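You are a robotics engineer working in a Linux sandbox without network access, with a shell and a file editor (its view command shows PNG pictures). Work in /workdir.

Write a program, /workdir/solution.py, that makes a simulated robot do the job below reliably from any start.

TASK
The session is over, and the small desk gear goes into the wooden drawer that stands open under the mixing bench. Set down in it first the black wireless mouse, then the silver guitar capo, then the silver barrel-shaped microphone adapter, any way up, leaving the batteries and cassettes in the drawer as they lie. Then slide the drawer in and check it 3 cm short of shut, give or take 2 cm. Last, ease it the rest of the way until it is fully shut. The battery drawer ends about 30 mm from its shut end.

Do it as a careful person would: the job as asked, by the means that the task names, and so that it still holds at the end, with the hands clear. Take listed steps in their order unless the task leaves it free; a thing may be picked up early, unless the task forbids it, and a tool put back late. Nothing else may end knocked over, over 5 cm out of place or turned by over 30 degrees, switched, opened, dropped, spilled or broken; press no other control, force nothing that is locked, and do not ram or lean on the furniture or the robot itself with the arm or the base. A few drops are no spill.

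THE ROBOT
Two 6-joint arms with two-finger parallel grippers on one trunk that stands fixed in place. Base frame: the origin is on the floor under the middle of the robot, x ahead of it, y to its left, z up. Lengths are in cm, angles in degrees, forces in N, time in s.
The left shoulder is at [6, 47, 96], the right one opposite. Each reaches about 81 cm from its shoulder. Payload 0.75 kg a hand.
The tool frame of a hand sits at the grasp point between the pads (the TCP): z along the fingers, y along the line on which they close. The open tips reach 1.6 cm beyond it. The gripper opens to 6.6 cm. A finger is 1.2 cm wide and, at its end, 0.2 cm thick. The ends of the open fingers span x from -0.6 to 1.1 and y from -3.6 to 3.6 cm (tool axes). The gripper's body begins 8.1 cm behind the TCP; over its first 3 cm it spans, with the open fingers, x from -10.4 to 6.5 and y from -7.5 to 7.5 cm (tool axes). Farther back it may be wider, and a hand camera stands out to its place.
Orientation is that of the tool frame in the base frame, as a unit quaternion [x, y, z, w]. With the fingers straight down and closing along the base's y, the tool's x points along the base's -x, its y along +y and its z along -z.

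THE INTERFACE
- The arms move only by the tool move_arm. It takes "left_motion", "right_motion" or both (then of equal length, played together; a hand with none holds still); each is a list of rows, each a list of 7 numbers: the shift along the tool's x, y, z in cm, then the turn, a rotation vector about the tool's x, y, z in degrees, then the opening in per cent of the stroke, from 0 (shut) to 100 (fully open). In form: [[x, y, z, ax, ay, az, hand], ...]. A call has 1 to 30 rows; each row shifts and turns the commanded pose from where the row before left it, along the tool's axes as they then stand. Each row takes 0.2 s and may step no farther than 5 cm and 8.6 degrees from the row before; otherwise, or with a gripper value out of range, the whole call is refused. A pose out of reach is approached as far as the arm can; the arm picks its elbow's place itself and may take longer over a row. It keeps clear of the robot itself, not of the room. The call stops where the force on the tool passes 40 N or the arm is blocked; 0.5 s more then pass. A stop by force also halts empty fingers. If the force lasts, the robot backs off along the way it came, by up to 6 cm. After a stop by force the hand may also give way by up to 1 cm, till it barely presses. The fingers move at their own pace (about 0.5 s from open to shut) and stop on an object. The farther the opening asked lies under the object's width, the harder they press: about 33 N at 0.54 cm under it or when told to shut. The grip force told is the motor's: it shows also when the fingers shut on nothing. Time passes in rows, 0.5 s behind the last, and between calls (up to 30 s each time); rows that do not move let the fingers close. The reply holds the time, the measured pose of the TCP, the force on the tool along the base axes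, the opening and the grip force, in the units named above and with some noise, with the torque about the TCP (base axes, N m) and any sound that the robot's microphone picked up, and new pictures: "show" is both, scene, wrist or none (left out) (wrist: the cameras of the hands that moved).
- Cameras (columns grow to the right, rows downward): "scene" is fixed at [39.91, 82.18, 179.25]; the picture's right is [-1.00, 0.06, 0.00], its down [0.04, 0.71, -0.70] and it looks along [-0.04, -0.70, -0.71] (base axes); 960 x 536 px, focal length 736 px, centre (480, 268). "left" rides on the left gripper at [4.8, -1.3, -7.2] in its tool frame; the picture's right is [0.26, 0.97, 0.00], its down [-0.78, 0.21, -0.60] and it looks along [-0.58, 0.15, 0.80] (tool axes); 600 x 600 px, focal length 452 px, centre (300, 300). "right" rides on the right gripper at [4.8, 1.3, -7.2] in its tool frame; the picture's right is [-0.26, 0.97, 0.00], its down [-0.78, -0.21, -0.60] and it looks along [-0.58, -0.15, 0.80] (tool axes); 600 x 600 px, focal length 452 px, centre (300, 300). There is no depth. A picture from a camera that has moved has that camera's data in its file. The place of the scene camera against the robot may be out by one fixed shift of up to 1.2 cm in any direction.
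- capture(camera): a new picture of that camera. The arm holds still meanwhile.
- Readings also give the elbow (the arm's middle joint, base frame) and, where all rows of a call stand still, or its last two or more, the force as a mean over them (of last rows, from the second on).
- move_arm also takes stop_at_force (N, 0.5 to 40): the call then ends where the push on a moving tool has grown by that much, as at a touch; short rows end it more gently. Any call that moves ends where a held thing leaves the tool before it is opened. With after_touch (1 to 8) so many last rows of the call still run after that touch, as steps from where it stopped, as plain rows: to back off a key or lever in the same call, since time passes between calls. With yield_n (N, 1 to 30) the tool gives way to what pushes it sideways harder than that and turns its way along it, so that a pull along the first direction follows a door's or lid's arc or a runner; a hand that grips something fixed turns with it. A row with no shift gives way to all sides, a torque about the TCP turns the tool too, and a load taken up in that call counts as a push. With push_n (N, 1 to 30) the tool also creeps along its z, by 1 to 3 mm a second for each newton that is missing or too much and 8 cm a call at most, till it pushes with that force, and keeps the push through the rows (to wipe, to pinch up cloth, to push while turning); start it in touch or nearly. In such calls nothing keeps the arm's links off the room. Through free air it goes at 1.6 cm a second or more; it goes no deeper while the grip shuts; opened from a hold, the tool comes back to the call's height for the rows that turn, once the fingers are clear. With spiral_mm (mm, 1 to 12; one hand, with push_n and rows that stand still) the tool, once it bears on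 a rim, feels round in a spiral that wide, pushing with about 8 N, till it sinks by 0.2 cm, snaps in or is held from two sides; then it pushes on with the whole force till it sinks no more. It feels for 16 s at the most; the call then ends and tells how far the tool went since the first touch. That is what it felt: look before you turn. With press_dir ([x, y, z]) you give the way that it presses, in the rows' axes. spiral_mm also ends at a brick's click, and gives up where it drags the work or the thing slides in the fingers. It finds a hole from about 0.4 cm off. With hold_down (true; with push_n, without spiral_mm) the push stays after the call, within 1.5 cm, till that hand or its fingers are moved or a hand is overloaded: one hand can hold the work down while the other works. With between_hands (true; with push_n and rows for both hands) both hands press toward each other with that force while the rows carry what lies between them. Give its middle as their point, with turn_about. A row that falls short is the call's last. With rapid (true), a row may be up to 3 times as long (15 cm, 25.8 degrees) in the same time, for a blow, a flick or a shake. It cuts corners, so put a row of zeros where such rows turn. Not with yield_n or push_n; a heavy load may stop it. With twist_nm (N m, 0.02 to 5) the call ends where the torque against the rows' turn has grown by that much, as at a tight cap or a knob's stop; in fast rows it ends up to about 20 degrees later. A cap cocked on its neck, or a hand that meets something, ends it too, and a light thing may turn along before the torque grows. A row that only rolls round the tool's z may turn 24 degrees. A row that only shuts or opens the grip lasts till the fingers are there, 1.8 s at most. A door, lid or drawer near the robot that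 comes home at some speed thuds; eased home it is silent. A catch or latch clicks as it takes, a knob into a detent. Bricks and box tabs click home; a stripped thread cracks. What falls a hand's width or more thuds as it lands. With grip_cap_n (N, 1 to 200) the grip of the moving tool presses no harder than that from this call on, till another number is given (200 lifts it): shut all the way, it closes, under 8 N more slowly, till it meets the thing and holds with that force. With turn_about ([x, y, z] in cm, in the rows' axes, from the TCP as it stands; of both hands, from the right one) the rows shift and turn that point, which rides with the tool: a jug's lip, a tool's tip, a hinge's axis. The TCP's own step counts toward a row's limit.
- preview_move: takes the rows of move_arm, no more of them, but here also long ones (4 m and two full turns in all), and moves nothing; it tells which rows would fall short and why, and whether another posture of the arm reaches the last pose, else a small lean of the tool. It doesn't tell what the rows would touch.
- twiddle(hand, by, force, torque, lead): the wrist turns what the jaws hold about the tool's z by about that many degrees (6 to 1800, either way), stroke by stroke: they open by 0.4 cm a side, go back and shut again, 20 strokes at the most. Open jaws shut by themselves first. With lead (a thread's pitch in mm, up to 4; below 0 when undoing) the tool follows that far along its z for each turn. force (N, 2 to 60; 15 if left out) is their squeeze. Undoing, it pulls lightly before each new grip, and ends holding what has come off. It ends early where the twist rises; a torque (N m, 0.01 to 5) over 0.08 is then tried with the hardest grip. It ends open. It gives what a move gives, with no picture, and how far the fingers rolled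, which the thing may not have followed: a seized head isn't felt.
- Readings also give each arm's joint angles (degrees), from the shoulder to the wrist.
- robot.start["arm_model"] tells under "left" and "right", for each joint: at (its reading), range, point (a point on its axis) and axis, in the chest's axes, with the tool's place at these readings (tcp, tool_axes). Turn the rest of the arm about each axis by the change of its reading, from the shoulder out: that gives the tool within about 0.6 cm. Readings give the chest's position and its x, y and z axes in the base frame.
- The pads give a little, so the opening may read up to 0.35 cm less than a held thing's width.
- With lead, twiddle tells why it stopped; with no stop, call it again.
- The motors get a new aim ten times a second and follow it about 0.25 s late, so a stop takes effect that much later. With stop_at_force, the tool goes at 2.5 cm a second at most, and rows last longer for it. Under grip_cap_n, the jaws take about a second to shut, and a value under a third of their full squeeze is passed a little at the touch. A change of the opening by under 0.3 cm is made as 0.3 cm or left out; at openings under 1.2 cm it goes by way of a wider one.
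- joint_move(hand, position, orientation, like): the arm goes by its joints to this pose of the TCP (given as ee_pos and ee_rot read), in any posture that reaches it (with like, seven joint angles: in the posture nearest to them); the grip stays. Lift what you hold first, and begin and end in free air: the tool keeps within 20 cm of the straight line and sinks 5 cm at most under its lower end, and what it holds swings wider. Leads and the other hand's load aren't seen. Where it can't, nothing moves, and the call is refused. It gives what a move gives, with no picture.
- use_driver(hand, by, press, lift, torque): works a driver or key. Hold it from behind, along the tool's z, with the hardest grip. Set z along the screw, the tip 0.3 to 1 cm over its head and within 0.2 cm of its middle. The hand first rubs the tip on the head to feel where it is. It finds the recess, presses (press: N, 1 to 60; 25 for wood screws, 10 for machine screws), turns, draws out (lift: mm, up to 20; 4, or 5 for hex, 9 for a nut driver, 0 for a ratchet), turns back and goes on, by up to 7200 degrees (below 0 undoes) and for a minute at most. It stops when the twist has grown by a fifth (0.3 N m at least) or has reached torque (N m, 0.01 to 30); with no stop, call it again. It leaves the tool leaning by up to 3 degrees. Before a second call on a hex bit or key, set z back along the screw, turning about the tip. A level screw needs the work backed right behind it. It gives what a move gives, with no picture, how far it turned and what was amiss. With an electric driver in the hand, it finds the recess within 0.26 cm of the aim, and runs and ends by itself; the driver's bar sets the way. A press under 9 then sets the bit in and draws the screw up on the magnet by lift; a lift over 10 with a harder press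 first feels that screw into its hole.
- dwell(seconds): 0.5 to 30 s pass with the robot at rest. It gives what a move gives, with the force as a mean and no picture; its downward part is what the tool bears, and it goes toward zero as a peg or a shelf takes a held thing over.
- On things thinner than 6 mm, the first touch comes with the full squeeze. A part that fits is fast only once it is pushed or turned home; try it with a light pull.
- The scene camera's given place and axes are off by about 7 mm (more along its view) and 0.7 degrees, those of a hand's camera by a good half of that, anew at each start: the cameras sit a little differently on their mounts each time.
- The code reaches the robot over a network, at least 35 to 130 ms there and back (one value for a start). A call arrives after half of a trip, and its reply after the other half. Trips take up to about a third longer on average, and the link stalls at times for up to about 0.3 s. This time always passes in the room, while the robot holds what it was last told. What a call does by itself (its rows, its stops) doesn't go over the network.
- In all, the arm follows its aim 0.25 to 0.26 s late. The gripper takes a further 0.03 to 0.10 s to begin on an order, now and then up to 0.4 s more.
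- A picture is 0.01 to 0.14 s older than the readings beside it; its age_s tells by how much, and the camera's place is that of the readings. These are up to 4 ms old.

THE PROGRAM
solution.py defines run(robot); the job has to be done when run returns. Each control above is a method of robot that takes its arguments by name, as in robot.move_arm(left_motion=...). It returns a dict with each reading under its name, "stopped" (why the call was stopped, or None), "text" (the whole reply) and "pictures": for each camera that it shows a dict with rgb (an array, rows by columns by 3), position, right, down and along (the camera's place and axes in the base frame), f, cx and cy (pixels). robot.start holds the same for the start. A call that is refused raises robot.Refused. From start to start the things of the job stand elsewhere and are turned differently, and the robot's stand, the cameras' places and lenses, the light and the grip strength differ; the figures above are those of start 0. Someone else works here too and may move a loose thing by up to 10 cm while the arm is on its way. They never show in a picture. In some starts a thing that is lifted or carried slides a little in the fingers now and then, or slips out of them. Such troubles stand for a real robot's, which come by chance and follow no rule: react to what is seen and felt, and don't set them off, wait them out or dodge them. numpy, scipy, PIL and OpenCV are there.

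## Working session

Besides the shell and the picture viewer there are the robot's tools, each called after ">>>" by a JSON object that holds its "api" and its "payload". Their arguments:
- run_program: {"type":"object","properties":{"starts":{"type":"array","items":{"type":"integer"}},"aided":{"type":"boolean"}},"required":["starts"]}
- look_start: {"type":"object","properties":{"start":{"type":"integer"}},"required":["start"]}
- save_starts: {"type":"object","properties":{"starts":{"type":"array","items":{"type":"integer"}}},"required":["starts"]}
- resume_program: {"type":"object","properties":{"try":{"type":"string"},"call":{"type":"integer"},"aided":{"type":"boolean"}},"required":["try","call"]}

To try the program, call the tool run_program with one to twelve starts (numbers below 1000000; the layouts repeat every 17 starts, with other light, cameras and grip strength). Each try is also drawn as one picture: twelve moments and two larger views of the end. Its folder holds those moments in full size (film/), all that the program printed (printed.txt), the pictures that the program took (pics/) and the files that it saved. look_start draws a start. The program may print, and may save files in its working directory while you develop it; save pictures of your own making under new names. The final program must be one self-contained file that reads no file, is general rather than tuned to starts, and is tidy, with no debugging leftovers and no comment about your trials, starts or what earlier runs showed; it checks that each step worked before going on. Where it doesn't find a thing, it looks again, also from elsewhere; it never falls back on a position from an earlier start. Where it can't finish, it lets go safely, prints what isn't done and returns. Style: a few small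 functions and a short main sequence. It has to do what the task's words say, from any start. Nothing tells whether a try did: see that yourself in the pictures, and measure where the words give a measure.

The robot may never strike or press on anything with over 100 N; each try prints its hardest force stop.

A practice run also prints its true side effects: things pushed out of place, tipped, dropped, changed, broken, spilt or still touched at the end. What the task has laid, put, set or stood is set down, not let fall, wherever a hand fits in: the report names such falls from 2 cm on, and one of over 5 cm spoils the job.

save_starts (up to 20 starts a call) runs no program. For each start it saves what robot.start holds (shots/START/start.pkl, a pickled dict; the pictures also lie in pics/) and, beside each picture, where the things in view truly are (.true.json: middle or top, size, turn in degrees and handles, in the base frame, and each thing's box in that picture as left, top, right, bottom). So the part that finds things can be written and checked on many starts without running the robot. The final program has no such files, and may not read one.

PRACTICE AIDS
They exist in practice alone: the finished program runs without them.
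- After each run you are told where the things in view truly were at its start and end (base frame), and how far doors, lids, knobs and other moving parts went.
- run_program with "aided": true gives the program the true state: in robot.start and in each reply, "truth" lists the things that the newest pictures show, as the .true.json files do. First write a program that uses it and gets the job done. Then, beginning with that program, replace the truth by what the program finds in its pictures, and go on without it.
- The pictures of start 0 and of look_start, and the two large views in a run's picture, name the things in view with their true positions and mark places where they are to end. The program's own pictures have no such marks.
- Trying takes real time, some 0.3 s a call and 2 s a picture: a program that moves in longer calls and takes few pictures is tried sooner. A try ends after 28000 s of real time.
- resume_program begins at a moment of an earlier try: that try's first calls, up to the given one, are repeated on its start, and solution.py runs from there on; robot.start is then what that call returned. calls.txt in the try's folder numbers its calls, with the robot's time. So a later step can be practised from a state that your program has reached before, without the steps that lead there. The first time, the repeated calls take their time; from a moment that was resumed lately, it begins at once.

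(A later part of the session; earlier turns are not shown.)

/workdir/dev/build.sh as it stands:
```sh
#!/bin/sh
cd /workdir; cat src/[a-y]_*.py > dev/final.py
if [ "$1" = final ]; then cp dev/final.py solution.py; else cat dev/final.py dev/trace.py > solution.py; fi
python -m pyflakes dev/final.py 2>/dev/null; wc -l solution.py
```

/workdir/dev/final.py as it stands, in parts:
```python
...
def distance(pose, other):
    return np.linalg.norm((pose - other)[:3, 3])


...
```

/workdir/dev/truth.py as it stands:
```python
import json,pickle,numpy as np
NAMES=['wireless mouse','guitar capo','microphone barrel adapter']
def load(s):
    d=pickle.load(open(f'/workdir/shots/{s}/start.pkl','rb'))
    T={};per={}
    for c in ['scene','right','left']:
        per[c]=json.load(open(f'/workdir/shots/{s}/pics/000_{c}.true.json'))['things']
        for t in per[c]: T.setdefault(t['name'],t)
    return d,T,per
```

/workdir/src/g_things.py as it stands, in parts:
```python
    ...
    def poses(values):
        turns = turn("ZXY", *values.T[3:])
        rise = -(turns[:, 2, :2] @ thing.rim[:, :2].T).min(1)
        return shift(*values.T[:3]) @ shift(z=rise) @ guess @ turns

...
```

```bash
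cd /workdir && cat src/d_world.py src/e_plan.py src/f_desk.py
```

```text
# ---------------------------------------------------------------- shapes

Solid = namedtuple("Solid", "pose box")  # a box is its spans along x, y and z
Grip = namedtuple("Grip", "x y heading width play")  # its middle, closing line, width and leeway along the thing
# A thing's frame lies on what it rests on. likeness: the least match that counts as seeing it; skew and roll: how far
# the fingers may well be off square; yields: the share of that skew by which it turns as they shut.
Thing = namedtuple("Thing", "name height likeness skew roll yields rim solids grips")


def rim_of(corners):
    """Points round a top view: x, y, the outward normal and how far in the side is rounded there."""
    rows = []
    for (x, y, rounding), following in zip(corners, np.roll(corners, -1, 0)):
        edge = following[:2] - (x, y)
        count, normal = int(np.hypot(*edge) / 0.7) + 1, edge[::-1] * (1, -1) / np.hypot(*edge)
        rows += [(*(x, y) + edge * (i + 0.5) / count, *normal, rounding) for i in range(count)]
    return np.array(rows)


def oval(half_x, half_y):
    angles = np.linspace(0, 2 * np.pi, 40, endpoint=False)
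    circle = np.c_[np.cos(angles), np.sin(angles)]
    corners = np.sign(circle) * np.abs(circle) ** 0.84 * (half_x, half_y)
    return np.c_[corners, 0.7 * np.hypot(*corners.T)]


def slab(xs, ys, height, pose=np.eye(4)):
    return Solid(pose, [xs, ys, (0, height)])


MOUSE = Thing(
    "mouse", height=3.0, likeness=0.55, skew=20, roll=12, yields=0.25,
    rim=rim_of(oval(2.65, 4.6)),
    solids=[slab((-x, x), (-y, y), z) for x, y, z in [(2.75, 1.5, 2.3), (2.3, 3.0, 2.6), (1.4, 4.5, 3.0)]],
    grips=[Grip(0, 0, 0, 5.5, 0.0)])
CAPO = Thing(
    "capo", height=1.2, likeness=0.55, skew=18, roll=8, yields=1.0,
    rim=rim_of([(x, y, 0.26) for x, y in [(3.35, -3), (3.35, 2.95), (-3.3, 2.95), (-3.3, 1.7), (2.25, 1.7),
                                          (2.25, -1.35), (-2.1, -0.3), (-2.3, -1.1), (2.25, -2.2), (2.25, -3)]]),
    solids=[slab((-3.35, 3.35), (1.7, 3), 1.2), slab((2.3, 3.35), (-3, 3), 1.2),
            slab((-2.35, 2.35), (-0.45, 0.45), 1.2, shift(0.05, -1.3) @ turn("Z", -13.7))],
    grips=[Grip(0.3, 0.6, 90, 4.8, 1.2), Grip(-0.5, 2.35, 90, 1.25, 1.2), Grip(2.82, 0.2, 0, 1.05, 0.3)])
ADAPTER = Thing(
    "adapter", height=1.8, likeness=0.45, skew=24, roll=18, yields=1.0,
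    rim=rim_of([(-3.5, -0.88, 0.88), (3.5, -0.88, 0.15), (3.5, 0.88, 0.88), (-3.5, 0.88, 0.15)]),
    solids=[slab((-3.5, 3.5), (-0.9, 0.9), 1.8)],
    grips=[Grip(0, 0, 90, 1.8, 1.0)])
THINGS = [MOUSE, CAPO, ADAPTER]

BENCH_TOP, DRAWER_FLOOR, DRAWER_TOP, DRAWER_HALF, FRONT_THICKNESS, FRONT_SET_BACK = 84.0, 71.6, 80.3, 20.0, 2.8, 0.8
FRONT_BOTTOM, HANDLE_HEIGHT, HANDLE_OUT, HANDLE_HALF = 70.2, 75.0, 3.4, 6.0
WORK_AREA = [(1.2, 24.5), (-32, 42)]
CLUTTER = 27.0  # from this far in, the bench carries other gear
DECK = Solid(np.eye(4), [(-60, 18.5), (-63, 63), (0, 83.5)])

TIP = np.array([0.5, 0.0, 1.6])
FINGER = np.array([(x, y, 1.6 - back) for back in (0, 0.7, 1.4, 2.2, 3, 4, 5.2, 6.6, 9)
                   for x in np.linspace(max(-0.37 * back, -2.7), min(1 + 0.35 * back, 2.8), 2 + (back > 1))
                   for y in (0, min(0.25 + 0.36 * back, 2.6))])
HAND_BODY = np.vstack([grid((-2.5, 2), np.linspace(-7.5, 7.5, 7), (-10.3, -8.1)), grid((-4, 3), (-3, 3), (-20, -14)),
                       grid((4, 6.5), (-2.6, 2.6), (-9.6, -7.2)), grid((-11, -7), (-2.4, 2.4), (-14, -10.5))])


def fingers(poses, opening):
    """Points on the fingers of hands at these poses and openings."""
    return np.concatenate([carry(poses @ shift(y=side * opening / 2), FINGER * (1, side, 1)) for side in (1, -1)], -2)


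def outline(thing, margin=0.0):
    return np.vstack([carry(pose, block(*np.add(box, (-margin, margin)), 1.5)) for pose, box in thing.solids])


def placed(thing, pose):
    return [Solid(pose @ part, box) for part, box in thing.solids]


def gap(points, solids):
    """How far each set of points keeps from the solids; below 0 it cuts into one."""
    least = np.full(points.shape[:-2], 9.0)
    for pose, box in solids:
        middle, half = np.mean(box, 1), np.ptp(box, axis=1) / 2
        outside = np.abs(carry(np.linalg.inv(pose @ shift(*middle)), points)) - half
        least = np.minimum(least, np.maximum(np.maximum(outside[..., 0], outside[..., 1]), outside[..., 2]).min(-1))
    return least


def crowding(gaps, wanted):
    """A cost: 0 at the wanted gap, 4 at a touch, and steeply more beyond."""
    return 4 * excess(1 - gaps / wanted) ** 2 + 20 * excess(-gaps)


class Desk:
    """What is known of the bench, the drawer and the things."""

    def __init__(self, frame, opening):
        self.frame, self.opening = frame, opening
        self.contents = []  # solids: what lay in the drawer before
        self.poses = {}  # of the things that lie somewhere, by name

    def front(self):
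        return FRONT_SET_BACK - self.opening

    def bench(self):
        return Solid(self.frame, [(0, 99), (-99, 199), (0, BENCH_TOP)])

    def walls(self):
        front, half = self.front(), DRAWER_HALF
        return [Solid(self.frame, [xs, ys, (0, DRAWER_TOP)]) for xs, ys in
                [((front - 4, front + FRONT_THICKNESS), (-half - 4, half + 4)),
                 ((front, 9), (half, half + 4)), ((front, 9), (-half - 4, -half))]]

    def floor(self):
        return Solid(self.frame, [(self.front(), 9), (-DRAWER_HALF, DRAWER_HALF), (0, DRAWER_FLOOR)])

    def in_sight(self, eye, points):
        """Which of the points show from the eye: those below the bench's top only through the drawer's mouth."""
        (eye,), points = carry(np.linalg.inv(self.frame), [eye]), carry(np.linalg.inv(self.frame), points)
        upward = (eye - points) / (eye - points)[..., 2:]
        rim, top = (points + upward * (z - points[..., 2:]) for z in (DRAWER_TOP, BENCH_TOP))
        through = (rim[..., 0] > self.front() + FRONT_THICKNESS) & (np.abs(rim[..., 1]) < DRAWER_HALF)
        return (points[..., 2] > DRAWER_TOP) | through & (np.maximum(rim, top)[..., 0] < -0.3)

    def place(self, pose):
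        return (np.linalg.inv(self.frame) @ pose)[:3, 3]

    def has_room(self, thing, pose):
        """Whether the thing could lie there: on the clear part of the bench, or in the drawer beside what it held."""
        if level_of(pose) == BENCH_TOP:
            return all(low < value < high for value, (low, high) in zip(self.place(pose), WORK_AREA))
        return gap(carry(pose, outline(thing)), self.walls() + self.contents) > -0.6

    def expect(self, thing, pose):
        """Note that the thing should lie under this pose."""
        self.poses[thing.name] = laid_flat(pose, BENCH_TOP if self.place(pose)[0] > 0 else DRAWER_FLOOR)

    def others(self, but):
        return [(thing, self.poses[thing.name]) for thing in THINGS if thing is not but and thing.name in self.poses]

    def loose(self, but=None):
        """Everything that could be pushed, but for one thing."""
        things = [solid for thing, pose in self.others(but) for solid in placed(thing, pose)]
        return things + self.contents + [Solid(self.frame, [(CLUTTER, 99), (-99, 199), (0, BENCH_TOP + 9)])]


# ---------------------------------------------------------------- planning

Plan = namedtuple("Plan", "cost arm helper grasp opening width held release")
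GRASP_BOUNDS = [(0, 0.999), (-1, 1), (-180, 180), (-25, 65), (-25, 25), (1.2, 4.8)]
CARRY_HEIGHT = 4.0


def level_of(pose):
    return BENCH_TOP if pose[2, 3] > DRAWER_TOP else DRAWER_FLOOR


def raised(hands, level, height):
    """The hands, which work at a level, moved straight up to work that high over the bench."""
    return shift(z=BENCH_TOP + height - level) @ hands


def hovering(hands, level):
    """Where the hands stand back from their work so that their cameras show it."""
    return raised(hands, level, 0) @ shift(1, 0, -5 / np.maximum(-hands[..., 2, 2], 0.5))


def hand_cost(desk, thing, hands, opening, level):
    """For the hand's nearness to all but the thing; its fingers may touch what the thing rests on."""
    rest, others = (desk.bench(), [DECK]) if level > DRAWER_TOP else (desk.floor(), [DECK, desk.bench(), *desk.walls()])
    others += desk.loose(but=thing)
    cost = crowding(gap(fingers(hands, opening), others), 1.5)
    return cost + crowding(gap(carry(hands, HAND_BODY), others + [rest]), 2.0)


def grasps(desk, arm, thing, poses, level, values):
    """Hand poses that take the thing; their openings; the widths held; its poses once the fingers shut; the costs."""
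    choice, along, yaw, pitch, roll, room = values.T
    grip = Grip(*np.array(thing.grips)[(choice * len(thing.grips)).astype(int)].T)
    middles = poses @ shift(grip.x, grip.y, thing.height / 2) @ turn("Z", grip.heading) @ shift(y=along * grip.play)
    middle, skew = shift(*middles[:, :3, 3].T), (yaw - heading(middles)) % 180 - 90
    opening = np.minimum(grip.width + room, STROKE)
    hands = middle @ hand_turn(yaw, pitch, roll) @ shift(*-TIP)
    lowest = fingers(hands, opening)[..., 2].min(-1)
    bite = np.minimum((lowest - level - 0.1) / np.maximum(-hands[:, 2, 2], 0.1), 1.6)
    hands = hands @ shift(z=bite)
    cost = (skew / thing.skew) ** 2 + (roll / thing.roll) ** 2 + (pitch / 45) ** 2 + 0.3 * along**2
    cost += (middles[:, 2, 0] / 0.2) ** 2  # on a leaning thing, a grip whose closing line is level
    cost += arm.strain(hands, raised(hands, level, CARRY_HEIGHT), hovering(hands, level))
    cost += hand_cost(desk, thing, hands, opening, level)
    cost += crowding(gap(fingers(hands, opening), placed(thing, poses)), 1.2) + crowding(bite, 0.6)
    return hands, opening, grip.width, middle @ turn("Z", thing.yields * skew) @ np.linalg.inv(middle) @ poses, cost


def releases(desk, arm, thing, hands, poses, width, level, values):
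    """For hands that took the thing at these poses: hand poses that set it down; its poses then; the costs."""
    x, y, yaw, tip, roll = values.T
    hands, poses = laid_flat(poses, 0.0) @ np.linalg.inv(poses) @ hands, laid_flat(poses, 0.0)
    facing = turn("Z", 90 - heading(hands, axis=1)) @ shift(*-poses[:, :3, 3].T)
    spots = shift(*(desk.frame @ shift(x, y, level))[:, :3, 3].T)
    lying, tilting = spots @ turn("Z", yaw) @ facing @ poses, spots @ turn("ZXY", yaw, roll, tip) @ facing
    hands, opening = tilting @ hands, np.minimum(width + 1.2, STROKE)
    lowest = carry(tilting @ poses, outline(thing))[..., 2].min(-1)
    touch = np.minimum(lowest, fingers(hands, opening)[..., 2].min(-1))
    hands = shift(z=level - touch) @ hands
    cost = (tip**2 + roll**2) / 20**2 + (level - touch) ** 2 + arm.strain(hands, raised(hands, level, CARRY_HEIGHT))
    cost += hand_cost(desk, thing, hands, opening, level)
    others = desk.loose(but=thing) + ([desk.bench(), *desk.walls()] if level < DRAWER_TOP else [])
    return hands, lying, cost + crowding(gap(carry(lying, outline(thing)), others), 2.0)


def plan_move(desk, thing, arm, helper=None):
    """The arm's best way to bring the thing into the drawer, or to where on the bench the helper can take it."""
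    pose = desk.poses[thing.name]
    level = BENCH_TOP if helper else DRAWER_FLOOR
    area = [(4.5, 20), (-22, 30)] if helper else [(desk.front(), 0), (-DRAWER_HALF, DRAWER_HALF)]
    bounds = GRASP_BOUNDS + area + [(-180, 180), (-40, 40), (-40, 40)] + GRASP_BOUNDS * bool(helper)

    def plans(values):
        grasp, opening, width, gripped, cost = grasps(desk, arm, thing, pose, level_of(pose), values[:, :6])
        release, lying, more = releases(desk, arm, thing, grasp, gripped, width, level, values[:, 6:11])
        cost += more + ((arm.inverse(release) - arm.inverse(grasp))[:, 3:] ** 2).sum(1) / 120**2
        if helper:
            cost += 3 + grasps(desk, helper, thing, lying, level, values[:, 11:])[-1]
        return cost, grasp, opening, width, np.linalg.inv(grasp) @ gripped, release

    values, cost = search(lambda values: plans(values)[0], bounds)
    return Plan(cost, arm, helper, *(part[0] for part in plans(values[None])[1:]))


def choose_plan(desk, thing, arms):
    """The best move by either arm; where both find it hard, one may pass the thing to the other."""
    plans = [plan_move(desk, thing, arm) for arm in arms]
    if min(plan.cost for plan in plans) > 9 and level_of(desk.poses[thing.name]) == BENCH_TOP:
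        plans += [plan_move(desk, thing, *pair) for pair in (arms, arms[::-1])]
    return min(plans, key=lambda plan: plan.cost)


# ---------------------------------------------------------------- seeing the bench and the drawer


def straight_edges(views):
    """The straight edges seen from above: for both ends of each, the camera's place and a ray that sinks by 1."""
    places, rays = [], []
    for view in views:
        grey = (255 * (cv2.cvtColor(view.picture["rgb"], cv2.COLOR_RGB2GRAY) / 255) ** 0.6).astype(np.uint8)
        ends = cv2.createLineSegmentDetector().detect(grey)[0]
        ends = np.zeros((0, 2, 2)) if ends is None else ends.reshape(-1, 2, 2)
        ends = ends[np.linalg.norm(ends[:, 0] - ends[:, 1], axis=1) > 35] - centre_of(view.picture)
        found = np.insert(ends / view.picture["f"], 2, 1, axis=2) @ camera(view)[:3, :3].T
        rays += list(found[(found[..., 2] < -0.3).all(1)].reshape(-1, 3))
        places += [camera(view)[:3, 3]] * (len(rays) - len(places))
    places, rays = np.reshape(places, (-1, 3)), np.reshape(rays, (-1, 3))
    return places, rays / -rays[:, 2:]


def at_height(edges, height):
    places, rays = edges
    return places + rays * (places[:, 2:] - height)


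def support(edges, frames, lines, blur):
    """How much of the edges runs along level lines: each is a height, the axis it crosses, where, and its span."""
    total = 0
    for height, axis, place, low, high in lines:
        ends = carry(np.linalg.inv(frames), at_height(edges, height))
        place, low, high = (np.reshape(value, (-1, 1)) for value in (place, low, high))
        off, along = (ends[..., axis] - place) / blur, np.clip(ends[..., 1 - axis], low, high)
        length = np.abs(along[..., ::2] - along[..., 1::2])
        total += (np.sqrt(length) * np.exp(-(off[..., ::2] ** 2 + off[..., 1::2] ** 2) / 2)).sum(-1)
    return total


def desk_lines(opening):
    front, half = FRONT_SET_BACK - opening, DRAWER_HALF
    bench = [(BENCH_TOP, 0, 0, -60, 60), (BENCH_TOP - 3, 0, 0, -60, 60)]
    fronts = [(DRAWER_TOP - below, 0, front + back, -half - 3, half + 3)
              for below, back in ((0, 0), (0, 2), (0.9, FRONT_THICKNESS))]
    sides = [(height, 1, side * (half + out), front, 0) for side in (1, -1)
             for height, out in ((DRAWER_TOP - 0.9, 0.8), (DRAWER_TOP - 0.9, 0), (DRAWER_FLOOR, 0))]
    return bench, fronts, sides


def find_desk(views):
    """The bench with its open drawer, or None. Any edge may be the bench's; the drawer has to fit to it."""
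    edges = straight_edges(views)
    first, second = at_height(edges, BENCH_TOP).reshape(-1, 2, 3).transpose(1, 0, 2)
    yaws = np.degrees(np.arctan2(*(second - first).T[1::-1])) % 180 - 90
    distances = (turn("Z", yaws)[:, :3, 0] * first).sum(1)
    guesses = np.c_[yaws, distances][(distances > 30) & (distances < 75)]

    def frames(yaw, distance, side=0.0):
        return turn("Z", yaw) @ shift(distance, side)

    def fit(yaw, distance, side, opening, blur):
        return support(edges, frames(yaw, distance, side), sum(desk_lines(opening), []), blur)

    found, sides, openings = [], np.arange(-45, 45, 0.5), np.arange(8, 32, 0.5)
    for yaw, distance in guesses[np.argsort(-support(edges, frames(*guesses.T), desk_lines(0)[0], 0.6))[:40]]:
        walls = support(edges, frames(yaw, distance, sides), desk_lines(20)[2], 0.6)
        for side in sides[np.argsort(-walls * (walls == maximum_filter(walls, 9)))[:4]]:
            opening = openings[support(edges, frames(yaw, distance, side), desk_lines(openings)[1], 0.6).argmax()]
            found.append((yaw, distance, side, opening))
    if not found:
        return None
    best = np.array(found[fit(*np.transpose(found), 0.6).argmax()])
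    best = search(lambda values: -fit(*values.T, 0.35), np.c_[best - 2, best + 2], 300, 20, 60)[0]
    parts = [support(edges, frames(*best[:3]), lines, 0.5)[0] for lines in desk_lines(best[3])]
    return Desk(frames(*best[:3]), best[3]) if min(parts) > 12 else None


def measure_opening(desk, views):
    """How far the nearly shut drawer stands open, by its front's lower edge and its handle against the bench's edge."""
    slips, openings = grid(np.arange(-1, 1, 0.1), np.arange(-1, 10, 0.1)).T
    front = FRONT_SET_BACK - openings
    lines = [(FRONT_BOTTOM, 0, front, -DRAWER_HALF, DRAWER_HALF)]
    lines += [(HANDLE_HEIGHT, 0, front - HANDLE_OUT + side, -HANDLE_HALF, HANDLE_HALF) for side in (-0.45, 0.45)]
    fits = support(straight_edges(views), desk.frame @ shift(slips), lines + desk_lines(0)[0], 0.25)
    return openings[fits.argmax()]
```

```bash
cd /workdir && cat src/g_things.py src/h_look.py src/i_stow.py src/j_shut.py
```

```text
# ---------------------------------------------------------------- seeing the things

CELL, REACH = 0.2, 0.2  # of maps; and how far to both sides of an outline its edge is measured


def cues(view, blur, others=()):
    """Redness, greenness and brightness, all as logarithms; there are none where the fingers or other things show."""
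    red, green, blue = cv2.split(np.log(cv2.GaussianBlur(view.picture["rgb"].astype(np.float32), (0, 0), blur) + 4))
    image = cv2.merge([red - blue, 2 * green - red - blue, green])
    covers = list(project(view, fingers(np.eye(4), view.width).reshape(2, -1, 3), mount(view, view.arm.error)))
    for points in (carry(pose, outline(thing, 0.4)) for thing, pose in others):
        if carry(np.linalg.inv(camera(view)), points)[:, 2].min() > 1:
            covers.append(project(view, points))
    for pixels in covers:
        cv2.fillConvexPoly(image, cv2.convexHull(pixels.astype(np.int32)), (np.nan,) * 3)
    return image


def edge_map(desk, views, area, height, others=()):
    """Places on a level area of the bench frame, and how sharply each cue changes there in most views."""
    xs, ys = (np.arange(low, high, CELL) for low, high in area)
    places = grid(xs, ys, [height]).reshape(len(xs), len(ys), 3)
    points, maps = carry(desk.frame, places), []
    for view in views:
        plan = sample(cues(view, 1.0, others), project(view, points))
        plan[~desk.in_sight(camera(view)[:3, 3], points)] = np.nan
        around = sliding_window_view(np.pad(plan, [(1, 1), (1, 1), (0, 0)], "edge"), (3, 3), (0, 1))
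        maps.append(np.ptp(around, axis=(3, 4)))
    return places, np.ma.median(np.ma.masked_invalid(maps), axis=0).filled(0)


def find_contents(desk, views):
    """Boxes round what lies in the open part of the drawer."""
    area = [(desk.front() + FRONT_THICKNESS + 1.5, -1), (1 - DRAWER_HALF, DRAWER_HALF - 1)]
    places, edges = edge_map(desk, views, area, DRAWER_FLOOR + 0.7)
    coloured = np.hypot(edges[..., 0], edges[..., 1]) > 0.45
    groups, count = label(binary_dilation(coloured, iterations=int(2.5 / CELL)))
    members = [places[coloured & (groups == number + 1)] for number in range(count)]
    return [slab(*np.c_[part.min(0), part.max(0)][:2], DRAWER_FLOOR + 1.5, desk.frame)
            for part in members if len(part) * CELL**2 > 2]


def silhouette(thing, eyes):
    """Points on the thing's outline as each eye sees it, and their normals, in the thing's frame."""
    outward, rounding, rise = np.insert(thing.rim[:, 2:4], 2, 0, axis=1), thing.rim[:, 4:], thing.height / 2
    middles = np.insert(thing.rim[:, :2], 2, rise, axis=1) - rounding * outward
    sight = eyes[:, None] - middles
    out, up = sight[..., 2:], -(sight * outward).sum(-1, keepdims=True)
    points = middles + (rounding**2 * out * outward + rise**2 * up * (0, 0, 1)) / np.hypot(rounding * out, rise * up)
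    return points, (out * outward + up * (0, 0, 1)) / np.hypot(out, up)


def sights_of(desk, thing, views, pose):
    """The nearest few views that show the thing's place, each with its camera and its cues."""
    middle, sights = carry(pose, [(0, 0, thing.height / 2)]), []
    for view in sorted(views, key=lambda view: distance(camera(view), pose)):
        eye = camera(view)
        if len(sights) < 4 and desk.in_sight(eye[:3, 3], middle)[0]:
            blur = 0.4 * REACH * view.picture["f"] / distance(eye, pose)
            patch = project(view, middle + block((-1, 1), (-1, 1), (0, 0))[None])
            if np.isfinite(sample(cues(view, blur), patch)).mean() > 0.5:
                sights.append((view, eye, cues(view, blur, desk.others(thing))))
    return sights


def match(desk, thing, views, guess, radius, spin, tilt=0):
    """The pose near the guess at which the thing's outline best runs along edges with wood outside, and how well."""
    sights = sights_of(desk, thing, views, guess)
    if not sights:
        return guess, 0.0

    def poses(values):
        turns = turn("ZXY", *values.T[3:])
        rise = -(turns[:, 2, :2] @ thing.rim[:, :2].T).min(1)
        return shift(*values.T[:3]) @ shift(z=rise) @ guess @ turns

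    def fits(values):
        back, parts = np.linalg.inv(poses(values)), []
        for view, eye, image in sights:
            points, normals = silhouette(thing, (back @ eye)[:, :3, 3])
            outer, inner = (project(view, points + side * normals, back @ eye) for side in (REACH, -REACH))
            edge = sample(image, outer) - sample(image, inner)
            parts.append(np.tanh(edge[..., 0] / 0.2) / 2 + np.tanh(np.abs(edge[..., 2]) / 0.3) / 2)
        return np.hstack(parts)

    def cost(values):
        return ((values[:, [2, 4, 5]] / (0.5, 13, 13)) ** 2).sum(1) - np.nansum(fits(values) - 0.2, 1)

    bounds = np.outer([radius, radius, 0.8, spin, tilt, tilt], (-1, 1))
    values = search(cost, bounds, int(600 * radius), 25, 120)[0]
    best = fits(values[None])
    return poses(values[None])[0], np.nansum(best) / max(np.isfinite(best).sum(), 0.6 * best.size)


def match_near(desk, thing, views, guess):
    """The best match at any heading. Where that overlaps another thing, it leans on it and is matched again, tilted."""
    pose, score = match(desk, thing, views, guess, 3.5, 180)
    others = [solid for other in desk.others(thing) for solid in placed(*other)]
    if score > thing.likeness - 0.15 and gap(carry(pose, outline(thing)), others) < 0:
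        return match(desk, thing, views, laid_flat(pose, level_of(pose)), 1.5, 15, tilt=25)
    return pose, score


def busy_places(desk, thing, views, area, level):
    """Poses at the few places of an area that have the most edges round them, and nothing else that is known."""
    places, edges = edge_map(desk, views, area, level + 1, desk.others(thing))
    edges[gap(carry(desk.frame, places)[..., None, :], desk.contents) < 0.3] = 0
    busy = cv2.GaussianBlur(np.tanh(edges[..., 0] / 0.25) ** 2 + np.tanh(edges[..., 2] / 0.35) ** 2, (0, 0), 2 / CELL,
                            borderType=cv2.BORDER_CONSTANT)
    peaks = (busy == maximum_filter(busy, int(4 / CELL))) & (busy > 0.15)
    return [desk.frame @ shift(x, y, level) for x, y, _ in places[peaks][np.argsort(-busy[peaks])[:4]]]


def find_thing(desk, thing, views):
    """Note where the views show the thing, on the bench or in the drawer. False if they don't."""
    last = [laid_flat(pose, level_of(pose)) for name, pose in desk.poses.items() if name == thing.name]
    guesses = last + busy_places(desk, thing, views, WORK_AREA, BENCH_TOP)
    if last and desk.place(last[0])[0] < 8:
        floor = [(desk.front() + FRONT_THICKNESS + 0.5, 0), (0.5 - DRAWER_HALF, DRAWER_HALF - 0.5)]
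        guesses += busy_places(desk, thing, views, floor, DRAWER_FLOOR)
    sides = [np.eye(4), np.diag([1, -1, 1, 1])] if thing is CAPO else [np.eye(4)]
    found = [match_near(desk, thing, views, guess @ side) for guess in guesses for side in sides]
    found = [(pose, score) for pose, score in found if score > thing.likeness and desk.has_room(thing, pose)]
    if found:
        pose, _ = max(found, key=lambda hit: hit[1] - sum(0.01 * min(distance(hit[0], before), 15) for before in last))
        desk.poses[thing.name] = shift(z=level_of(pose) - carry(pose, outline(thing))[:, 2].min()) @ pose
    return bool(found)


# ---------------------------------------------------------------- looking

SURVEY = [(38, 46, 106, 5, 12, 0), (48, 34, 102, -10, 22, 10), (28, 26, 110, -10, -5, 0), (48, 32, 102, -80, 15, 0),
          (36, 20, 112, -45, 15, -15), (26, 10, 108, -15, 8, 12), (44, 14, 104, -25, 28, 10), (40, 24, 102, 40, 10, 10)]
STANDPOINTS = [shift(), shift(-3, 0, 5), shift(-7, 0, 1)]
CLEAR = BENCH_TOP + 7


def park(arm):
    home = shift(30, 50 * arm.sign, 108) @ hand_turn(0, 5)
    if distance(arm.pose(), home) > 4:
        arm.move(home, above=CLEAR + 5)


def survey(arms, standpoint):
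    """Each hand in turn looks over the place in front of the robot from several sides."""
    views = []
    for arm in arms:
        park(arm)
    for arm in arms:
        arm.grip(STROKE)
        for x, y, z, yaw, pitch, roll in SURVEY:
            arm.move(standpoint @ shift(x, arm.sign * y, z) @ hand_turn(arm.sign * yaw, pitch, arm.sign * roll))
            views.append(arm.look())
        park(arm)
    return views


def vantage(arm, target, aside):
    """A hand pose whose camera looks down on the target, turned aside from the arm's own direction."""
    yaw = np.degrees(np.arctan2(*(target - arm.shoulder)[1::-1])) + aside

    def poses(values):
        return shift(*target) @ hand_turn(*(values + (yaw, -20, 0)).T) @ shift(7.5, -2 * arm.sign, -14)

    def cost(values):
        return arm.strain(poses(values)) + ((values / (30, 30, 20)) ** 2).sum(1)

    return poses(search(cost, [(-60, 60), (-5, 65), (-25, 25)], 500, 12, 100)[0])


def look_at(arm, target):
    """Two views of a place, from its two sides."""
    views = []
    arm.opening = STROKE
    for aside in (-35, 35):
        arm.move(vantage(arm, np.maximum(target, (-np.inf, -np.inf, DRAWER_TOP)), aside), above=CLEAR)
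        views.append(arm.look())
    return views


def explore(arms):
    """Calibrate the arms; find the bench, the drawer, what it holds and the three things."""
    views = []
    for standpoint in STANDPOINTS:
        views += survey(arms, standpoint)
        calibrate(arms, views[-2 * len(SURVEY):])
        desk = find_desk(views)
        if desk:
            desk.contents = find_contents(desk, views)
            if all(find_thing(desk, thing, views) for thing in THINGS):
                return desk
    raise Hitch("the drawer or one of the things is not to be seen")


def locate(arms, desk, thing, arm):
    """Find the thing anew: first with this arm where it last was, then everywhere."""
    return (find_thing(desk, thing, look_at(arm, desk.poses[thing.name][:3, 3]))
            or any(find_thing(desk, thing, survey(arms, standpoint)) for standpoint in STANDPOINTS[:2]))


# ---------------------------------------------------------------- stowing


def lower(arm, hand, level):
    """From above, bring the hand straight down until it or its load rests on the level."""
    arm.settle(raised(hand, level, 2), 1.5, 0.25)
    if level < BENCH_TOP:
        arm.move(shift(z=7) @ hand, 1.5)
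        arm.settle(shift(z=2) @ hand, 1.0, 0.25)
    arm.feel_down(hand)


def rise(arm, pace):
    """Bring the hand and its load over the bench: straight out of the drawer, then by the shoulder alone."""
    start = arm.pose()
    for height in np.arange(BENCH_TOP - arm.lowest(start), 3, -6)[::-1]:
        arm.move(shift(z=height) @ start, pace)
    arm.move(arm.route(arm.pose(), BENCH_TOP + CARRY_HEIGHT - 0.5)[0], pace)


def pick(desk, thing, plan, wary):
    """Take the thing; when wary, first make sure from close by that it still lies there."""
    arm, pose = plan.arm, desk.poses[thing.name]
    level = level_of(pose)
    arm.opening = plan.opening
    arm.move(hovering(plan.grasp, level), above=BENCH_TOP + CARRY_HEIGHT + 1)
    arm.settle(hovering(plan.grasp, level), 1.5, 0.5)
    if wary and level == BENCH_TOP and match(desk, thing, [arm.look()], pose, 1.2, 10)[1] < thing.likeness - 0.05:
        raise Hitch("it no longer seems to lie there")
    lower(arm, plan.grasp, level)
    arm.grip(0)
    if abs(arm.width() - plan.width) > 0.7:
        arm.grip(plan.opening)
        raise Hitch("the fingers did not close on it properly")
    arm.load = [carry(plan.held, outline(thing))]
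    rise(arm, 1.0)


def put(desk, arm, hand, level):
    """Carry the load over the bench for as long as the arm can, then set it down with the hand at this pose."""
    above = raised(hand, level, CARRY_HEIGHT)
    if level < BENCH_TOP:
        ways = shift(*np.outer(desk.frame[:3, 0], np.arange(max(4 - desk.place(hand)[0], 1)))) @ above
        arm.move(ways[arm.strain(ways) < arm.strain(above) + 0.5][-1], 2.0, BENCH_TOP + CARRY_HEIGHT - 0.5)
    arm.move(above, 2.0, BENCH_TOP + CARRY_HEIGHT - 0.5)
    lower(arm, hand, level)
    arm.let_go()


def transfer(desk, thing, plan, wary):
    """Carry out a plan, and note where the thing is then to be expected. False if something came between."""
    arm, level, done = plan.arm, level_of(desk.poses[thing.name]), False
    try:
        pick(desk, thing, plan, wary)
        put(desk, arm, plan.release, BENCH_TOP if plan.helper else DRAWER_FLOOR)
        desk.expect(thing, plan.release @ plan.held)
        done = True
    except Hitch as hitch:
        print(f"{thing.name}: {hitch}; looking again")
        if isinstance(hitch, Slip):
            desk.expect(thing, arm.pose() @ plan.held)
        elif arm.load:
            with suppress(Slip):
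                put(desk, arm, plan.grasp, level)
    rise(arm, 1.5)
    return done


def stow(arms, desk, thing):
    """Set the thing down in the drawer, trying again where it was moved, missed or lost on the way."""
    missed_at = None
    for _ in range(12):
        plan, expected = choose_plan(desk, thing, arms), desk.poses[thing.name]
        park(arms[1 - arms.index(plan.arm)])
        seen = locate(arms, desk, thing, plan.arm)
        pose = desk.poses[thing.name]
        if distance(pose, expected) > 3:
            continue
        plan = plan_move(desk, thing, plan.arm, plan.helper)
        if level_of(pose) == DRAWER_FLOOR and (not seen or plan.cost > 15):
            print(f"{thing.name}: not set down; it fell over the drawer and cannot be taken up again")
            return
        if not seen or plan.cost > 40:
            raise Hitch(f"the {thing.name} is {'out of reach' if seen else 'not to be seen'}")
        if not transfer(desk, thing, plan, wary=missed_at is None or distance(pose, missed_at) > 1.5):
            missed_at = pose
        elif not plan.helper:
            seen = locate(arms, desk, thing, plan.arm)
            if level_of(desk.poses[thing.name]) == DRAWER_FLOOR:
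                print(f"{thing.name}: set down in the drawer" + ("" if seen else ", but not seen there"))
                return
    raise Hitch(f"the {thing.name} could not be brought into the drawer")


def stand_down(arm):
    """Set down whatever the hand still holds right below it, and draw the arm back."""
    with suppress(Hitch, arm.robot.Refused):
        if arm.load:
            arm.feel_down(shift(z=-20) @ arm.pose())
            arm.let_go()
            rise(arm, 1.5)
        park(arm)


# ---------------------------------------------------------------- the drawer

CHECK_AT = 3.0


class Push:
    """A way for one hand to slide the drawer in, with its shut fingertips on the front beside the handle."""

    def __init__(self, desk, arm):
        self.desk, self.arm, self.length = desk, arm, desk.opening
        bounds = [(-18, 18), (74, 78), (-60, 60), (5, 70), (-60, 60), (20, 70)]
        self.values, self.cost = search(self.costs, bounds, 1000, 25)

    def hands(self, openings, values=None):
        """The hand's poses at these openings: it turns from a first yaw and pitch to a last as it goes."""
        side, height, *angles = (self.values if values is None else values).T
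        share = np.clip(np.divide(openings, self.length), 0, 1)
        yaw, pitch = (last + share * (first - last) for first, last in zip(angles[:2], angles[2:]))
        spots = self.desk.frame @ shift(FRONT_SET_BACK - openings, side, height)
        return spots @ hand_turn(yaw, pitch) @ shift(z=-TIP[2])

    def costs(self, values):
        frame, openings = self.desk.frame, np.linspace(self.length + 2.5, -0.5, 5)
        hands = self.hands(openings[:, None], values)
        cost = (((values - (0, 76.5, 0, 45, 0, 55)) / (20, 2, 60, 40, 40, 20)) ** 2).sum(1)
        cost += self.arm.strain(*hands, shift(z=12) @ hands[0])
        cost += (excess(110 - self.arm.inverse(hands)[..., 2].min(0)) / 20) ** 2
        top, half = Solid(frame, [(0, 99), (-99, 199), (BENCH_TOP - 3, BENCH_TOP)]), HANDLE_HALF + 1
        for hand, face in zip(hands, FRONT_SET_BACK - np.minimum(openings, self.length)):
            body = carry(hand, HAND_BODY)
            handle = slab((face - HANDLE_OUT - 0.6, face), (-half, half), HANDLE_HEIGHT + 1, frame)
            cost += crowding(gap(np.concatenate([fingers(hand, 0.0), body], 1), [DECK, top, handle]), 2.0)
            cost += crowding(gap(body, [slab((face, 9), (-24, 24), DRAWER_TOP, frame)]), 2.0)
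        return cost

    def reached(self):
        """The opening at which the front would touch the fingertips."""
        return FRONT_SET_BACK - carry(np.linalg.inv(self.desk.frame), fingers(self.arm.pose(), 0.0))[:, 0].max()

    def approach(self):
        start = self.hands(self.desk.opening + 2.5)
        self.arm.opening = 0.0
        self.arm.move(shift(z=12) @ start, above=CLEAR - 3)
        self.arm.settle(start, 1.5, 0.3)

    def slide(self, opening, pace):
        """Push steadily till the fingertips have come to an opening."""
        for _ in range(8):
            reached = self.reached()
            if reached > opening + 0.25:
                self.arm.trace(self.hands(np.linspace(reached, opening, int((reached - opening) / pace) + 2)))

    def press_home(self, step=0.1):
        """Push on in small steps till the hand gets no farther though it pushes harder. False if that never comes."""
        places, pushes = [], []
        for _ in range(50):
            free = self.arm.nudge(step * self.desk.frame[:3, 0])
            places.append(self.reached())
            pushes.append(-self.arm.force() @ self.desk.frame[:3, 0])
            stalled = len(places) > 4 and places[-5] - places[-1] < 1.5 * step and pushes[-1] - pushes[-5] > 6
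            if places[-1] < 1.3 and (stalled or not free):
                return True
        return False

    def withdraw(self):
        """Draw back, and measure from above how far the drawer stands open."""
        self.arm.move(self.hands(self.reached() + 4), 1.5)
        self.arm.move(shift(z=10) @ self.arm.pose())
        views = look_at(self.arm, carry(self.desk.frame, [(-3, 0, DRAWER_TOP)])[0])
        self.desk.opening = measure_opening(self.desk, views)


def check_drawer(desk, push):
    """Slide the drawer in and halt it short of shut."""
    aim = CHECK_AT + 0.3  # a light drawer runs on a little
    for _ in range(3):
        push.approach()
        push.slide(aim + 3, 0.5)
        push.slide(aim, 0.25)
        felt = push.reached()
        push.withdraw()
        seen, desk.opening = desk.opening, max(desk.opening, felt)
        if desk.opening < CHECK_AT + 1.5:
            print(f"drawer: halted {seen:.1f} cm short of shut" + ("" if seen > CHECK_AT - 2 else ", too far in"))
            return
        aim = max(aim - 1, CHECK_AT - 1.2)
    raise Hitch(f"the drawer stands {desk.opening:.1f} cm open")


def shut_drawer(desk, push):
    """Ease the drawer in until it bears on its end."""
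    for _ in range(3):
        push.approach()
        push.slide(1.5, 0.2)
        home = push.press_home()
        push.withdraw()
        if home and desk.opening < 0.25:
            print("drawer: shut")
            return
    raise Hitch(f"the drawer stands {desk.opening:.1f} cm open")


# ---------------------------------------------------------------- the job


def run(robot):
    arms = [Arm(robot, "left"), Arm(robot, "right")]
    to_do = [f"stowing the {thing.name}" for thing in THINGS] + ["checking the drawer", "shutting the drawer"]
    try:
        desk = explore(arms)
        for thing in THINGS:
            stow(arms, desk, thing)
            to_do.pop(0)
        push = min((Push(desk, arm) for arm in arms), key=lambda push: push.cost)
        park(arms[1 - arms.index(push.arm)])
        for step in (check_drawer, shut_drawer):
            step(desk, push)
            to_do.pop(0)
    except (Hitch, robot.Refused) as hitch:
        print(f"Stopped: {hitch}. Not done: {', '.join(to_do)}.")
    for arm in arms:
        stand_down(arm)
```

```bash
cd /workdir && dev/build.sh final && awk 'length>120' solution.py | wc -l && cat dev/s8.py && cat dev/env.py | head -60
```

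```text
1112 solution.py
0
# replay every find_thing of logged runs with the present code
import sys; sys.path.insert(0,'dev')
from env import *
for name in RUNS(*sys.argv[1:]):
    arms,views,V,fr = getrun(name); desk=desk_of(name,views); desk.contents=find_contents(desk,views[:16])
    L=pickle.load(open(f'runs/{name}/log.pkl','rb')); n=0; out=[]; tag=''; prev={}
    for e in L[1:]:
        if e[0]=='capture': n+=1
        if e[0]=='found':
            th=[t for t in THINGS if t.name==e[1]][0]; k=2 if V[n-1]['tag'].startswith('look at') else 16
            desk.poses=dict(prev); was=e[2].get(th.name)
            if k==2 and was is not None and was[2,3]<80: desk.poses[th.name]=shift(0.5,0.5)@was
            M=[]; m0=match
            def spy(*a): r=m0(*a); M.append(r); return r
            find_thing.__globals__['match']=spy; ok=find_thing(desk,th,views[n-k:n]); find_thing.__globals__['match']=m0
            t=max([s for p,s in M if distance(p,was)<1.8] or [0]); f=max([s for p,s in M if distance(p,was)>=3 and desk.has_room(th,p)] or [0])
            out.append('%s%s%.2f/%.2f%s'%(th.name[0],'_' if was[2,3]<80 else ' ',t,f,'' if ok and distance(desk.poses[th.name],was)<1 else '!')); prev=e[2]
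    print(name[-2:],' '.join(out),flush=True)
import sys,glob,time; sys.path.insert(0,'/workdir/dev')
from scipy.optimize import minimize
import os
for _f in sorted(glob.glob('/workdir/src/[a-y]_*.py')): exec(compile(open(_f).read(),_f,'exec'))
from truth import load,NAMES
np.set_printoptions(precision=1,suppress=True,linewidth=170)
def true_desk(T):
    tr=T['battery drawer tray']
    desk=Desk(shift(*tr['top'][:2])@turn('Z',tr['yaw']+90),22.0)
    desk.contents=[Solid(desk.frame,[(-16.5,0),(-0.9,19),(0,DRAWER_FLOOR+1.4)])]
    for th,n in zip(THINGS,NAMES):
        if n in T: desk.poses[th.name]=shift(*T[n]['centre'][:2],84.0)@turn('Z',T[n]['yaw'])
    return desk
def ypr(P):
    a=Rotation.from_matrix(P[:3,:3]@np.diag([-1,1,-1])).as_euler('ZXY',degrees=True); return np.array([a[0],-a[2],a[1]])
import pickle
from logs import readlog,sheet
def getrun(run,recal=False):
    start,V=readlog(run)
    class R: pass
    R.start=start
    arms=[Arm(R,x) for x in('left','right')]; views=[]
    for v in V:
        if v['side']=='scene': views.append(None); continue
        a=arms[v['side']=='right']; a.reply=v['reply']; views.append(View(a,a.read_joints(),a.width(),v['picture']))
    f=f'/workdir/runs/{run}/cal.npy'
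    if recal or not os.path.exists(f):
        calibrate(arms,views[:16]); np.save(f,[a.error for a in arms])
    arms[0].error,arms[1].error=np.load(f)
    s=int(run.split('start')[1])%17; tr=load(s)[1]['battery drawer tray']
    return arms,views,V,shift(*tr['top'][:2])@turn('Z',tr['yaw']+90)
def RUNS(*p): return [os.path.basename(x) for q in (p or ('005','006')) for x in sorted(glob.glob(f'/workdir/runs/{q}*'))]
def tpose(v,thing):
    n=NAMES[THINGS.index(thing)]
    for t in v['truth'] or []:
        if t['name']==n: return shift(*t['centre'][:2],84.0 if t['centre'][2]>82 else DRAWER_FLOOR)@turn('Z',t['yaw']),t
    return None,None

def desk_of(run,views):
    f=f'/workdir/runs/{run}/desk.pkl'
    if not os.path.exists(f):
        d=find_desk(views[:16]); pickle.dump((d.frame,d.opening),open(f,'wb'))
    return Desk(*pickle.load(open(f,'rb')))
import warnings; warnings.simplefilter('ignore')
def draw(v,items,gamma=0.7):
    im=(255*(v.picture['rgb']/255)**gamma).astype(np.uint8)
    for th,p,c in items:
        T=(np.linalg.inv(p)@camera(v))[None]; q,n=silhouette(th,T[:,:3,3])
        for x in project(v,q,T)[0]:
            if np.abs(x).max()<3000: cv2.circle(im,tuple(x.round().astype(int)),2,c,-1)
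    return im
```

View /workdir/start0/pics/000_scene.png

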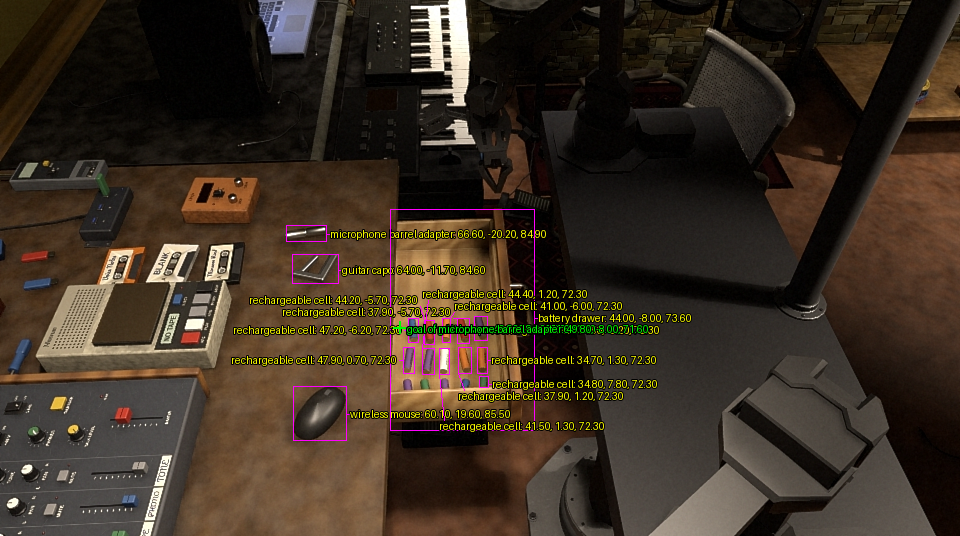

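```bash
cd /workdir && sed -i 's/def spy(\*a): r=m0(\*a)/def spy(*a,**k): r=m0(*a,**k)/' dev/s8.py && export OMP_NUM_THREADS=1 && ls runs | tr '\n' ' ' | cut -c1-2500 && echo && (timeout 560 python dev/s8.py 013 > dev/o1.txt 2>&1 & timeout 560 python dev/s8.py 012 > dev/o2.txt 2>&1; wait); cat dev/o1.txt dev/o2.txt
```

```text
002_start0 003_start3 003_start4 004_start3 004_start4 005_start0 005_start5 006_start1 006_start12 006_start15 006_start2 006_start3 006_start4 006_start7 006_start9 007_start1 008_start1 009_start1 010_start23 010_start25 011_start27 011_start28 011_start30 011_start31 011_start33 011_start40 012_start17 012_start18 012_start21 012_start24 012_start29 012_start32 013_start19 013_start20 013_start22 013_start26 013_start35 013_start48 014_start50 014_start54 014_start57 015_start70 015_start71 015_start72 015_start73 015_start74 015_start75 016_start76 016_start77 016_start78 016_start79 016_start80 016_start81 016_start82 016_start83 016_start84 016_start85 016_start86 017_start78 018_start101 018_start87 018_start95 018_start98 019_start103 019_start104 019_start96 

Traceback (most recent call last):
  File "/workdir/dev/s8.py", line 16, in <module>
    t=max([s for p,s in M if distance(p,was)<1.8] or [0]); f=max([s for p,s in M if distance(p,was)>=3 and desk.has_room(th,p)] or [0])
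                             ~~~~~~~~^^^^^^^
  File "/workdir/src/a_head.py", line 54, in distance
    return np.linalg.norm((pose - other)[:3, 3])
                           ~~~~~^~~~~~~
TypeError: unsupported operand type(s) for -: 'float' and 'NoneType'
17 m 0.79/0.42 c 0.65/0.33 a 0.55/0.00! m 0.78/0.00 m_0.69/0.51 c 0.74/0.28 c_0.89/0.00 a 0.50/0.45 a_0.60/0.29
18 m 0.76/0.46 c 0.70/0.36 a 0.58/0.00 m 0.81/0.44 m 0.81/0.00 m_0.71/0.37 c 0.78/0.44 c_0.85/0.30 a 0.66/0.32 a_0.63/0.17
21 m 0.81/0.48 c 0.63/0.35 a 0.61/0.00 m 0.78/0.00 m 0.76/0.16 m_0.58/0.32 c 0.79/0.19 c_0.82/0.00 a 0.58/0.33 a_0.65/0.53
24 m 0.78/0.39 c 0.63/0.34 a 0.63/0.00 m 0.81/0.00 m 0.79/0.32 m 0.79/0.58 m 0.74/0.20 m_0.51/0.31! m_0.55/0.00! c 0.72/0.00 c_0.83/0.34 a 0.64/0.32 a_0.57/0.00
29 m 0.77/0.42 c 0.66/0.38 a 0.67/0.00 m 0.76/0.00 m 0.75/0.22 m 0.75/0.34 m 0.77/0.30 m_0.51/0.42! m_0.54/0.00! m_0.54/0.00! c 0.75/0.35 c_0.77/0.30 a 0.65/0.37 a_0.63/0.44
32 m 0.75/0.47 c 0.70/0.36 a 0.63/0.00 m 0.76/0.00 m 0.72/0.32 m 0.77/0.40 m_0.54/0.29! m_0.65/0.00 c 0.82/0.38 c_0.91/0.39 a 0.63/0.29 a_0.53/0.46
```

```bash
cd /workdir && sed -i "s#glob.glob('/workdir/src/\[a-y\]_\*.py')#glob.glob(os.environ.get('SRC','/workdir/src')+'/[a-y]_*.py')#" dev/env.py && python - <<'E'
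s=open('/workdir/dev/s8.py').read()
s=s.replace("            t=max(","            if was is None: out.append(th.name[0]+' none/'+str(ok)); prev=e[2]; continue\n            t=max(")
s=s.replace("else '!')","else '!%d,%.1f'%(ok,distance(desk.poses.get(th.name,was),was)))")
open('/workdir/dev/s8.py','w').write(s)
E
export OMP_NUM_THREADS=1; (timeout 570 python dev/s8.py 012 013 > dev/o1.txt 2>&1 & SRC=/workdir/dev/src_016 timeout 570 python dev/s8.py 012 013 > dev/o2.txt 2>&1; wait); echo new; cat dev/o1.txt; echo old; cat dev/o2.txt
```

```text
new
17 m 0.79/0.42 c 0.65/0.33 a 0.55/0.00!1,1.1 m 0.78/0.00 m_0.69/0.51 c 0.74/0.28 c_0.89/0.00 a 0.50/0.45 a_0.60/0.29
18 m 0.76/0.46 c 0.70/0.36 a 0.58/0.00 m 0.81/0.44 m 0.81/0.00 m_0.71/0.37 c 0.78/0.44 c_0.85/0.30 a 0.66/0.32 a_0.63/0.17
21 m 0.81/0.48 c 0.63/0.35 a 0.61/0.00 m 0.78/0.00 m 0.76/0.16 m_0.58/0.32 c 0.79/0.19 c_0.82/0.00 a 0.58/0.33 a_0.65/0.53
24 m 0.78/0.39 c 0.63/0.34 a 0.63/0.00 m 0.81/0.00 m 0.79/0.32 m 0.79/0.58 m 0.74/0.20 m_0.51/0.31!0,0.7 m_0.55/0.00!0,0.7 c 0.72/0.00 c_0.83/0.34 a 0.64/0.32 a_0.57/0.00
29 m 0.77/0.42 c 0.66/0.38 a 0.67/0.00 m 0.76/0.00 m 0.75/0.22 m 0.75/0.34 m 0.77/0.30 m_0.51/0.42!0,0.7 m_0.54/0.00!0,0.0 m_0.54/0.00!0,0.0 c 0.75/0.35 c_0.77/0.30 a 0.65/0.37 a_0.63/0.44
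32 m 0.75/0.47 c 0.70/0.36 a 0.63/0.00 m 0.76/0.00 m 0.72/0.32 m 0.77/0.40 m_0.54/0.29!0,0.7 m_0.65/0.00 c 0.82/0.38 c_0.91/0.39 a 0.63/0.29 a_0.53/0.46
19 m none/True m 0.78/0.44 c 0.77/0.42 a 0.68/0.00 m 0.76/0.27 m_0.65/0.44 c 0.79/0.00 c_0.81/0.37 a 0.75/0.32 a_0.63/0.00
20 m 0.79/0.40 c 0.64/0.39 a 0.61/0.00 m 0.75/0.21 m_0.71/0.45 c 0.75/0.20 c_0.78/0.37 a 0.54/0.00 a_0.60/0.00
22 m 0.74/0.42 c 0.66/0.40 a 0.60/0.00 m 0.75/0.25 m_0.77/0.00 c 0.78/0.25 c_0.82/0.00 a 0.60/0.60 a_0.52/0.35
26 m 0.76/0.46 c 0.61/0.38 a 0.53/0.00 m 0.69/0.32 m_0.64/0.00 c 0.77/0.26 c_0.79/0.42 a 0.51/0.00 a_0.52/0.00
35 m 0.77/0.47 c 0.70/0.36 a 0.58/0.00 m 0.79/0.00 m_0.75/0.41 c 0.79/0.00 c_0.89/0.40 a 0.65/0.34 a_0.60/0.00
48 m 0.75/0.42 c 0.66/0.35 a 0.61/0.00 m 0.80/0.35 m_0.72/0.37 c 0.74/0.30 c_0.83/0.00 a 0.54/0.00 a_0.64/0.00
old
17 m 0.79/0.42 c 0.65/0.34 a 0.53/0.00 m 0.78/0.00 m_0.69/0.39 c 0.74/0.31 c_0.89/0.00 a 0.50/0.43 a_0.60/0.28
18 m 0.76/0.46 c 0.70/0.36 a 0.58/0.00 m 0.81/0.44 m 0.81/0.00 m_0.71/0.37 c 0.78/0.43 c_0.85/0.43 a 0.66/0.32 a_0.63/0.17
21 m 0.81/0.48 c 0.63/0.35 a 0.61/0.00 m 0.78/0.00 m 0.76/0.16 m_0.58/0.33 c 0.79/0.19 c_0.82/0.00 a 0.58/0.33 a_0.65/0.54
24 m 0.78/0.39 c 0.63/0.34 a 0.63/0.00 m 0.81/0.00 m 0.79/0.32 m 0.79/0.58 m 0.74/0.20 m_0.50/0.31!0,0.7 m_0.55/0.00!0,0.7 c 0.72/0.00 c_0.83/0.34 a 0.64/0.32 a_0.57/0.00
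29 m 0.77/0.40 c 0.66/0.38 a 0.67/0.00 m 0.76/0.00 m 0.74/0.22 m 0.75/0.34 m 0.77/0.30 m_0.51/0.41!0,0.7 m_0.54/0.00!0,0.0 m_0.53/0.00!0,0.0 c 0.75/0.35 c_0.77/0.29 a 0.65/0.37 a_0.63/0.44
32 m 0.75/0.48 c 0.68/0.36 a 0.63/0.00 m 0.76/0.00 m 0.72/0.27 m 0.75/0.38 m_0.54/0.24!0,0.7 m_0.65/0.00 c 0.82/0.38 c_0.91/0.39 a 0.63/0.32 a_0.54/0.46
19 m none/True m 0.78/0.44 c 0.77/0.41 a 0.68/0.00 m 0.76/0.28 m_0.65/0.43 c 0.79/0.00 c_0.81/0.37 a 0.75/0.32 a_0.63/0.00
20 m 0.79/0.41 c 0.64/0.39 a 0.60/0.00 m 0.75/0.21 m_0.71/0.45 c 0.75/0.20 c_0.78/0.37 a 0.54/0.00 a_0.60/0.00
22 m 0.74/0.42 c 0.66/0.40 a 0.60/0.00 m 0.75/0.26 m_0.77/0.00 c 0.78/0.25 c_0.82/0.00 a 0.60/0.60 a_0.52/0.34
26 m 0.76/0.46 c 0.61/0.37 a 0.54/0.00 m 0.69/0.32 m_0.64/0.00 c 0.77/0.26 c_0.79/0.36 a 0.53/0.00 a_0.57/0.00
35 m 0.77/0.47 c 0.70/0.36 a 0.58/0.00 m 0.79/0.00 m_0.74/0.41 c 0.79/0.42 c_0.88/0.00 a 0.65/0.33 a_0.60/0.32
48 m 0.75/0.42 c 0.66/0.34 a 0.61/0.00 m 0.80/0.35 m_0.72/0.37 c 0.74/0.30 c_0.83/0.00 a 0.54/0.00 a_0.64/0.00
```

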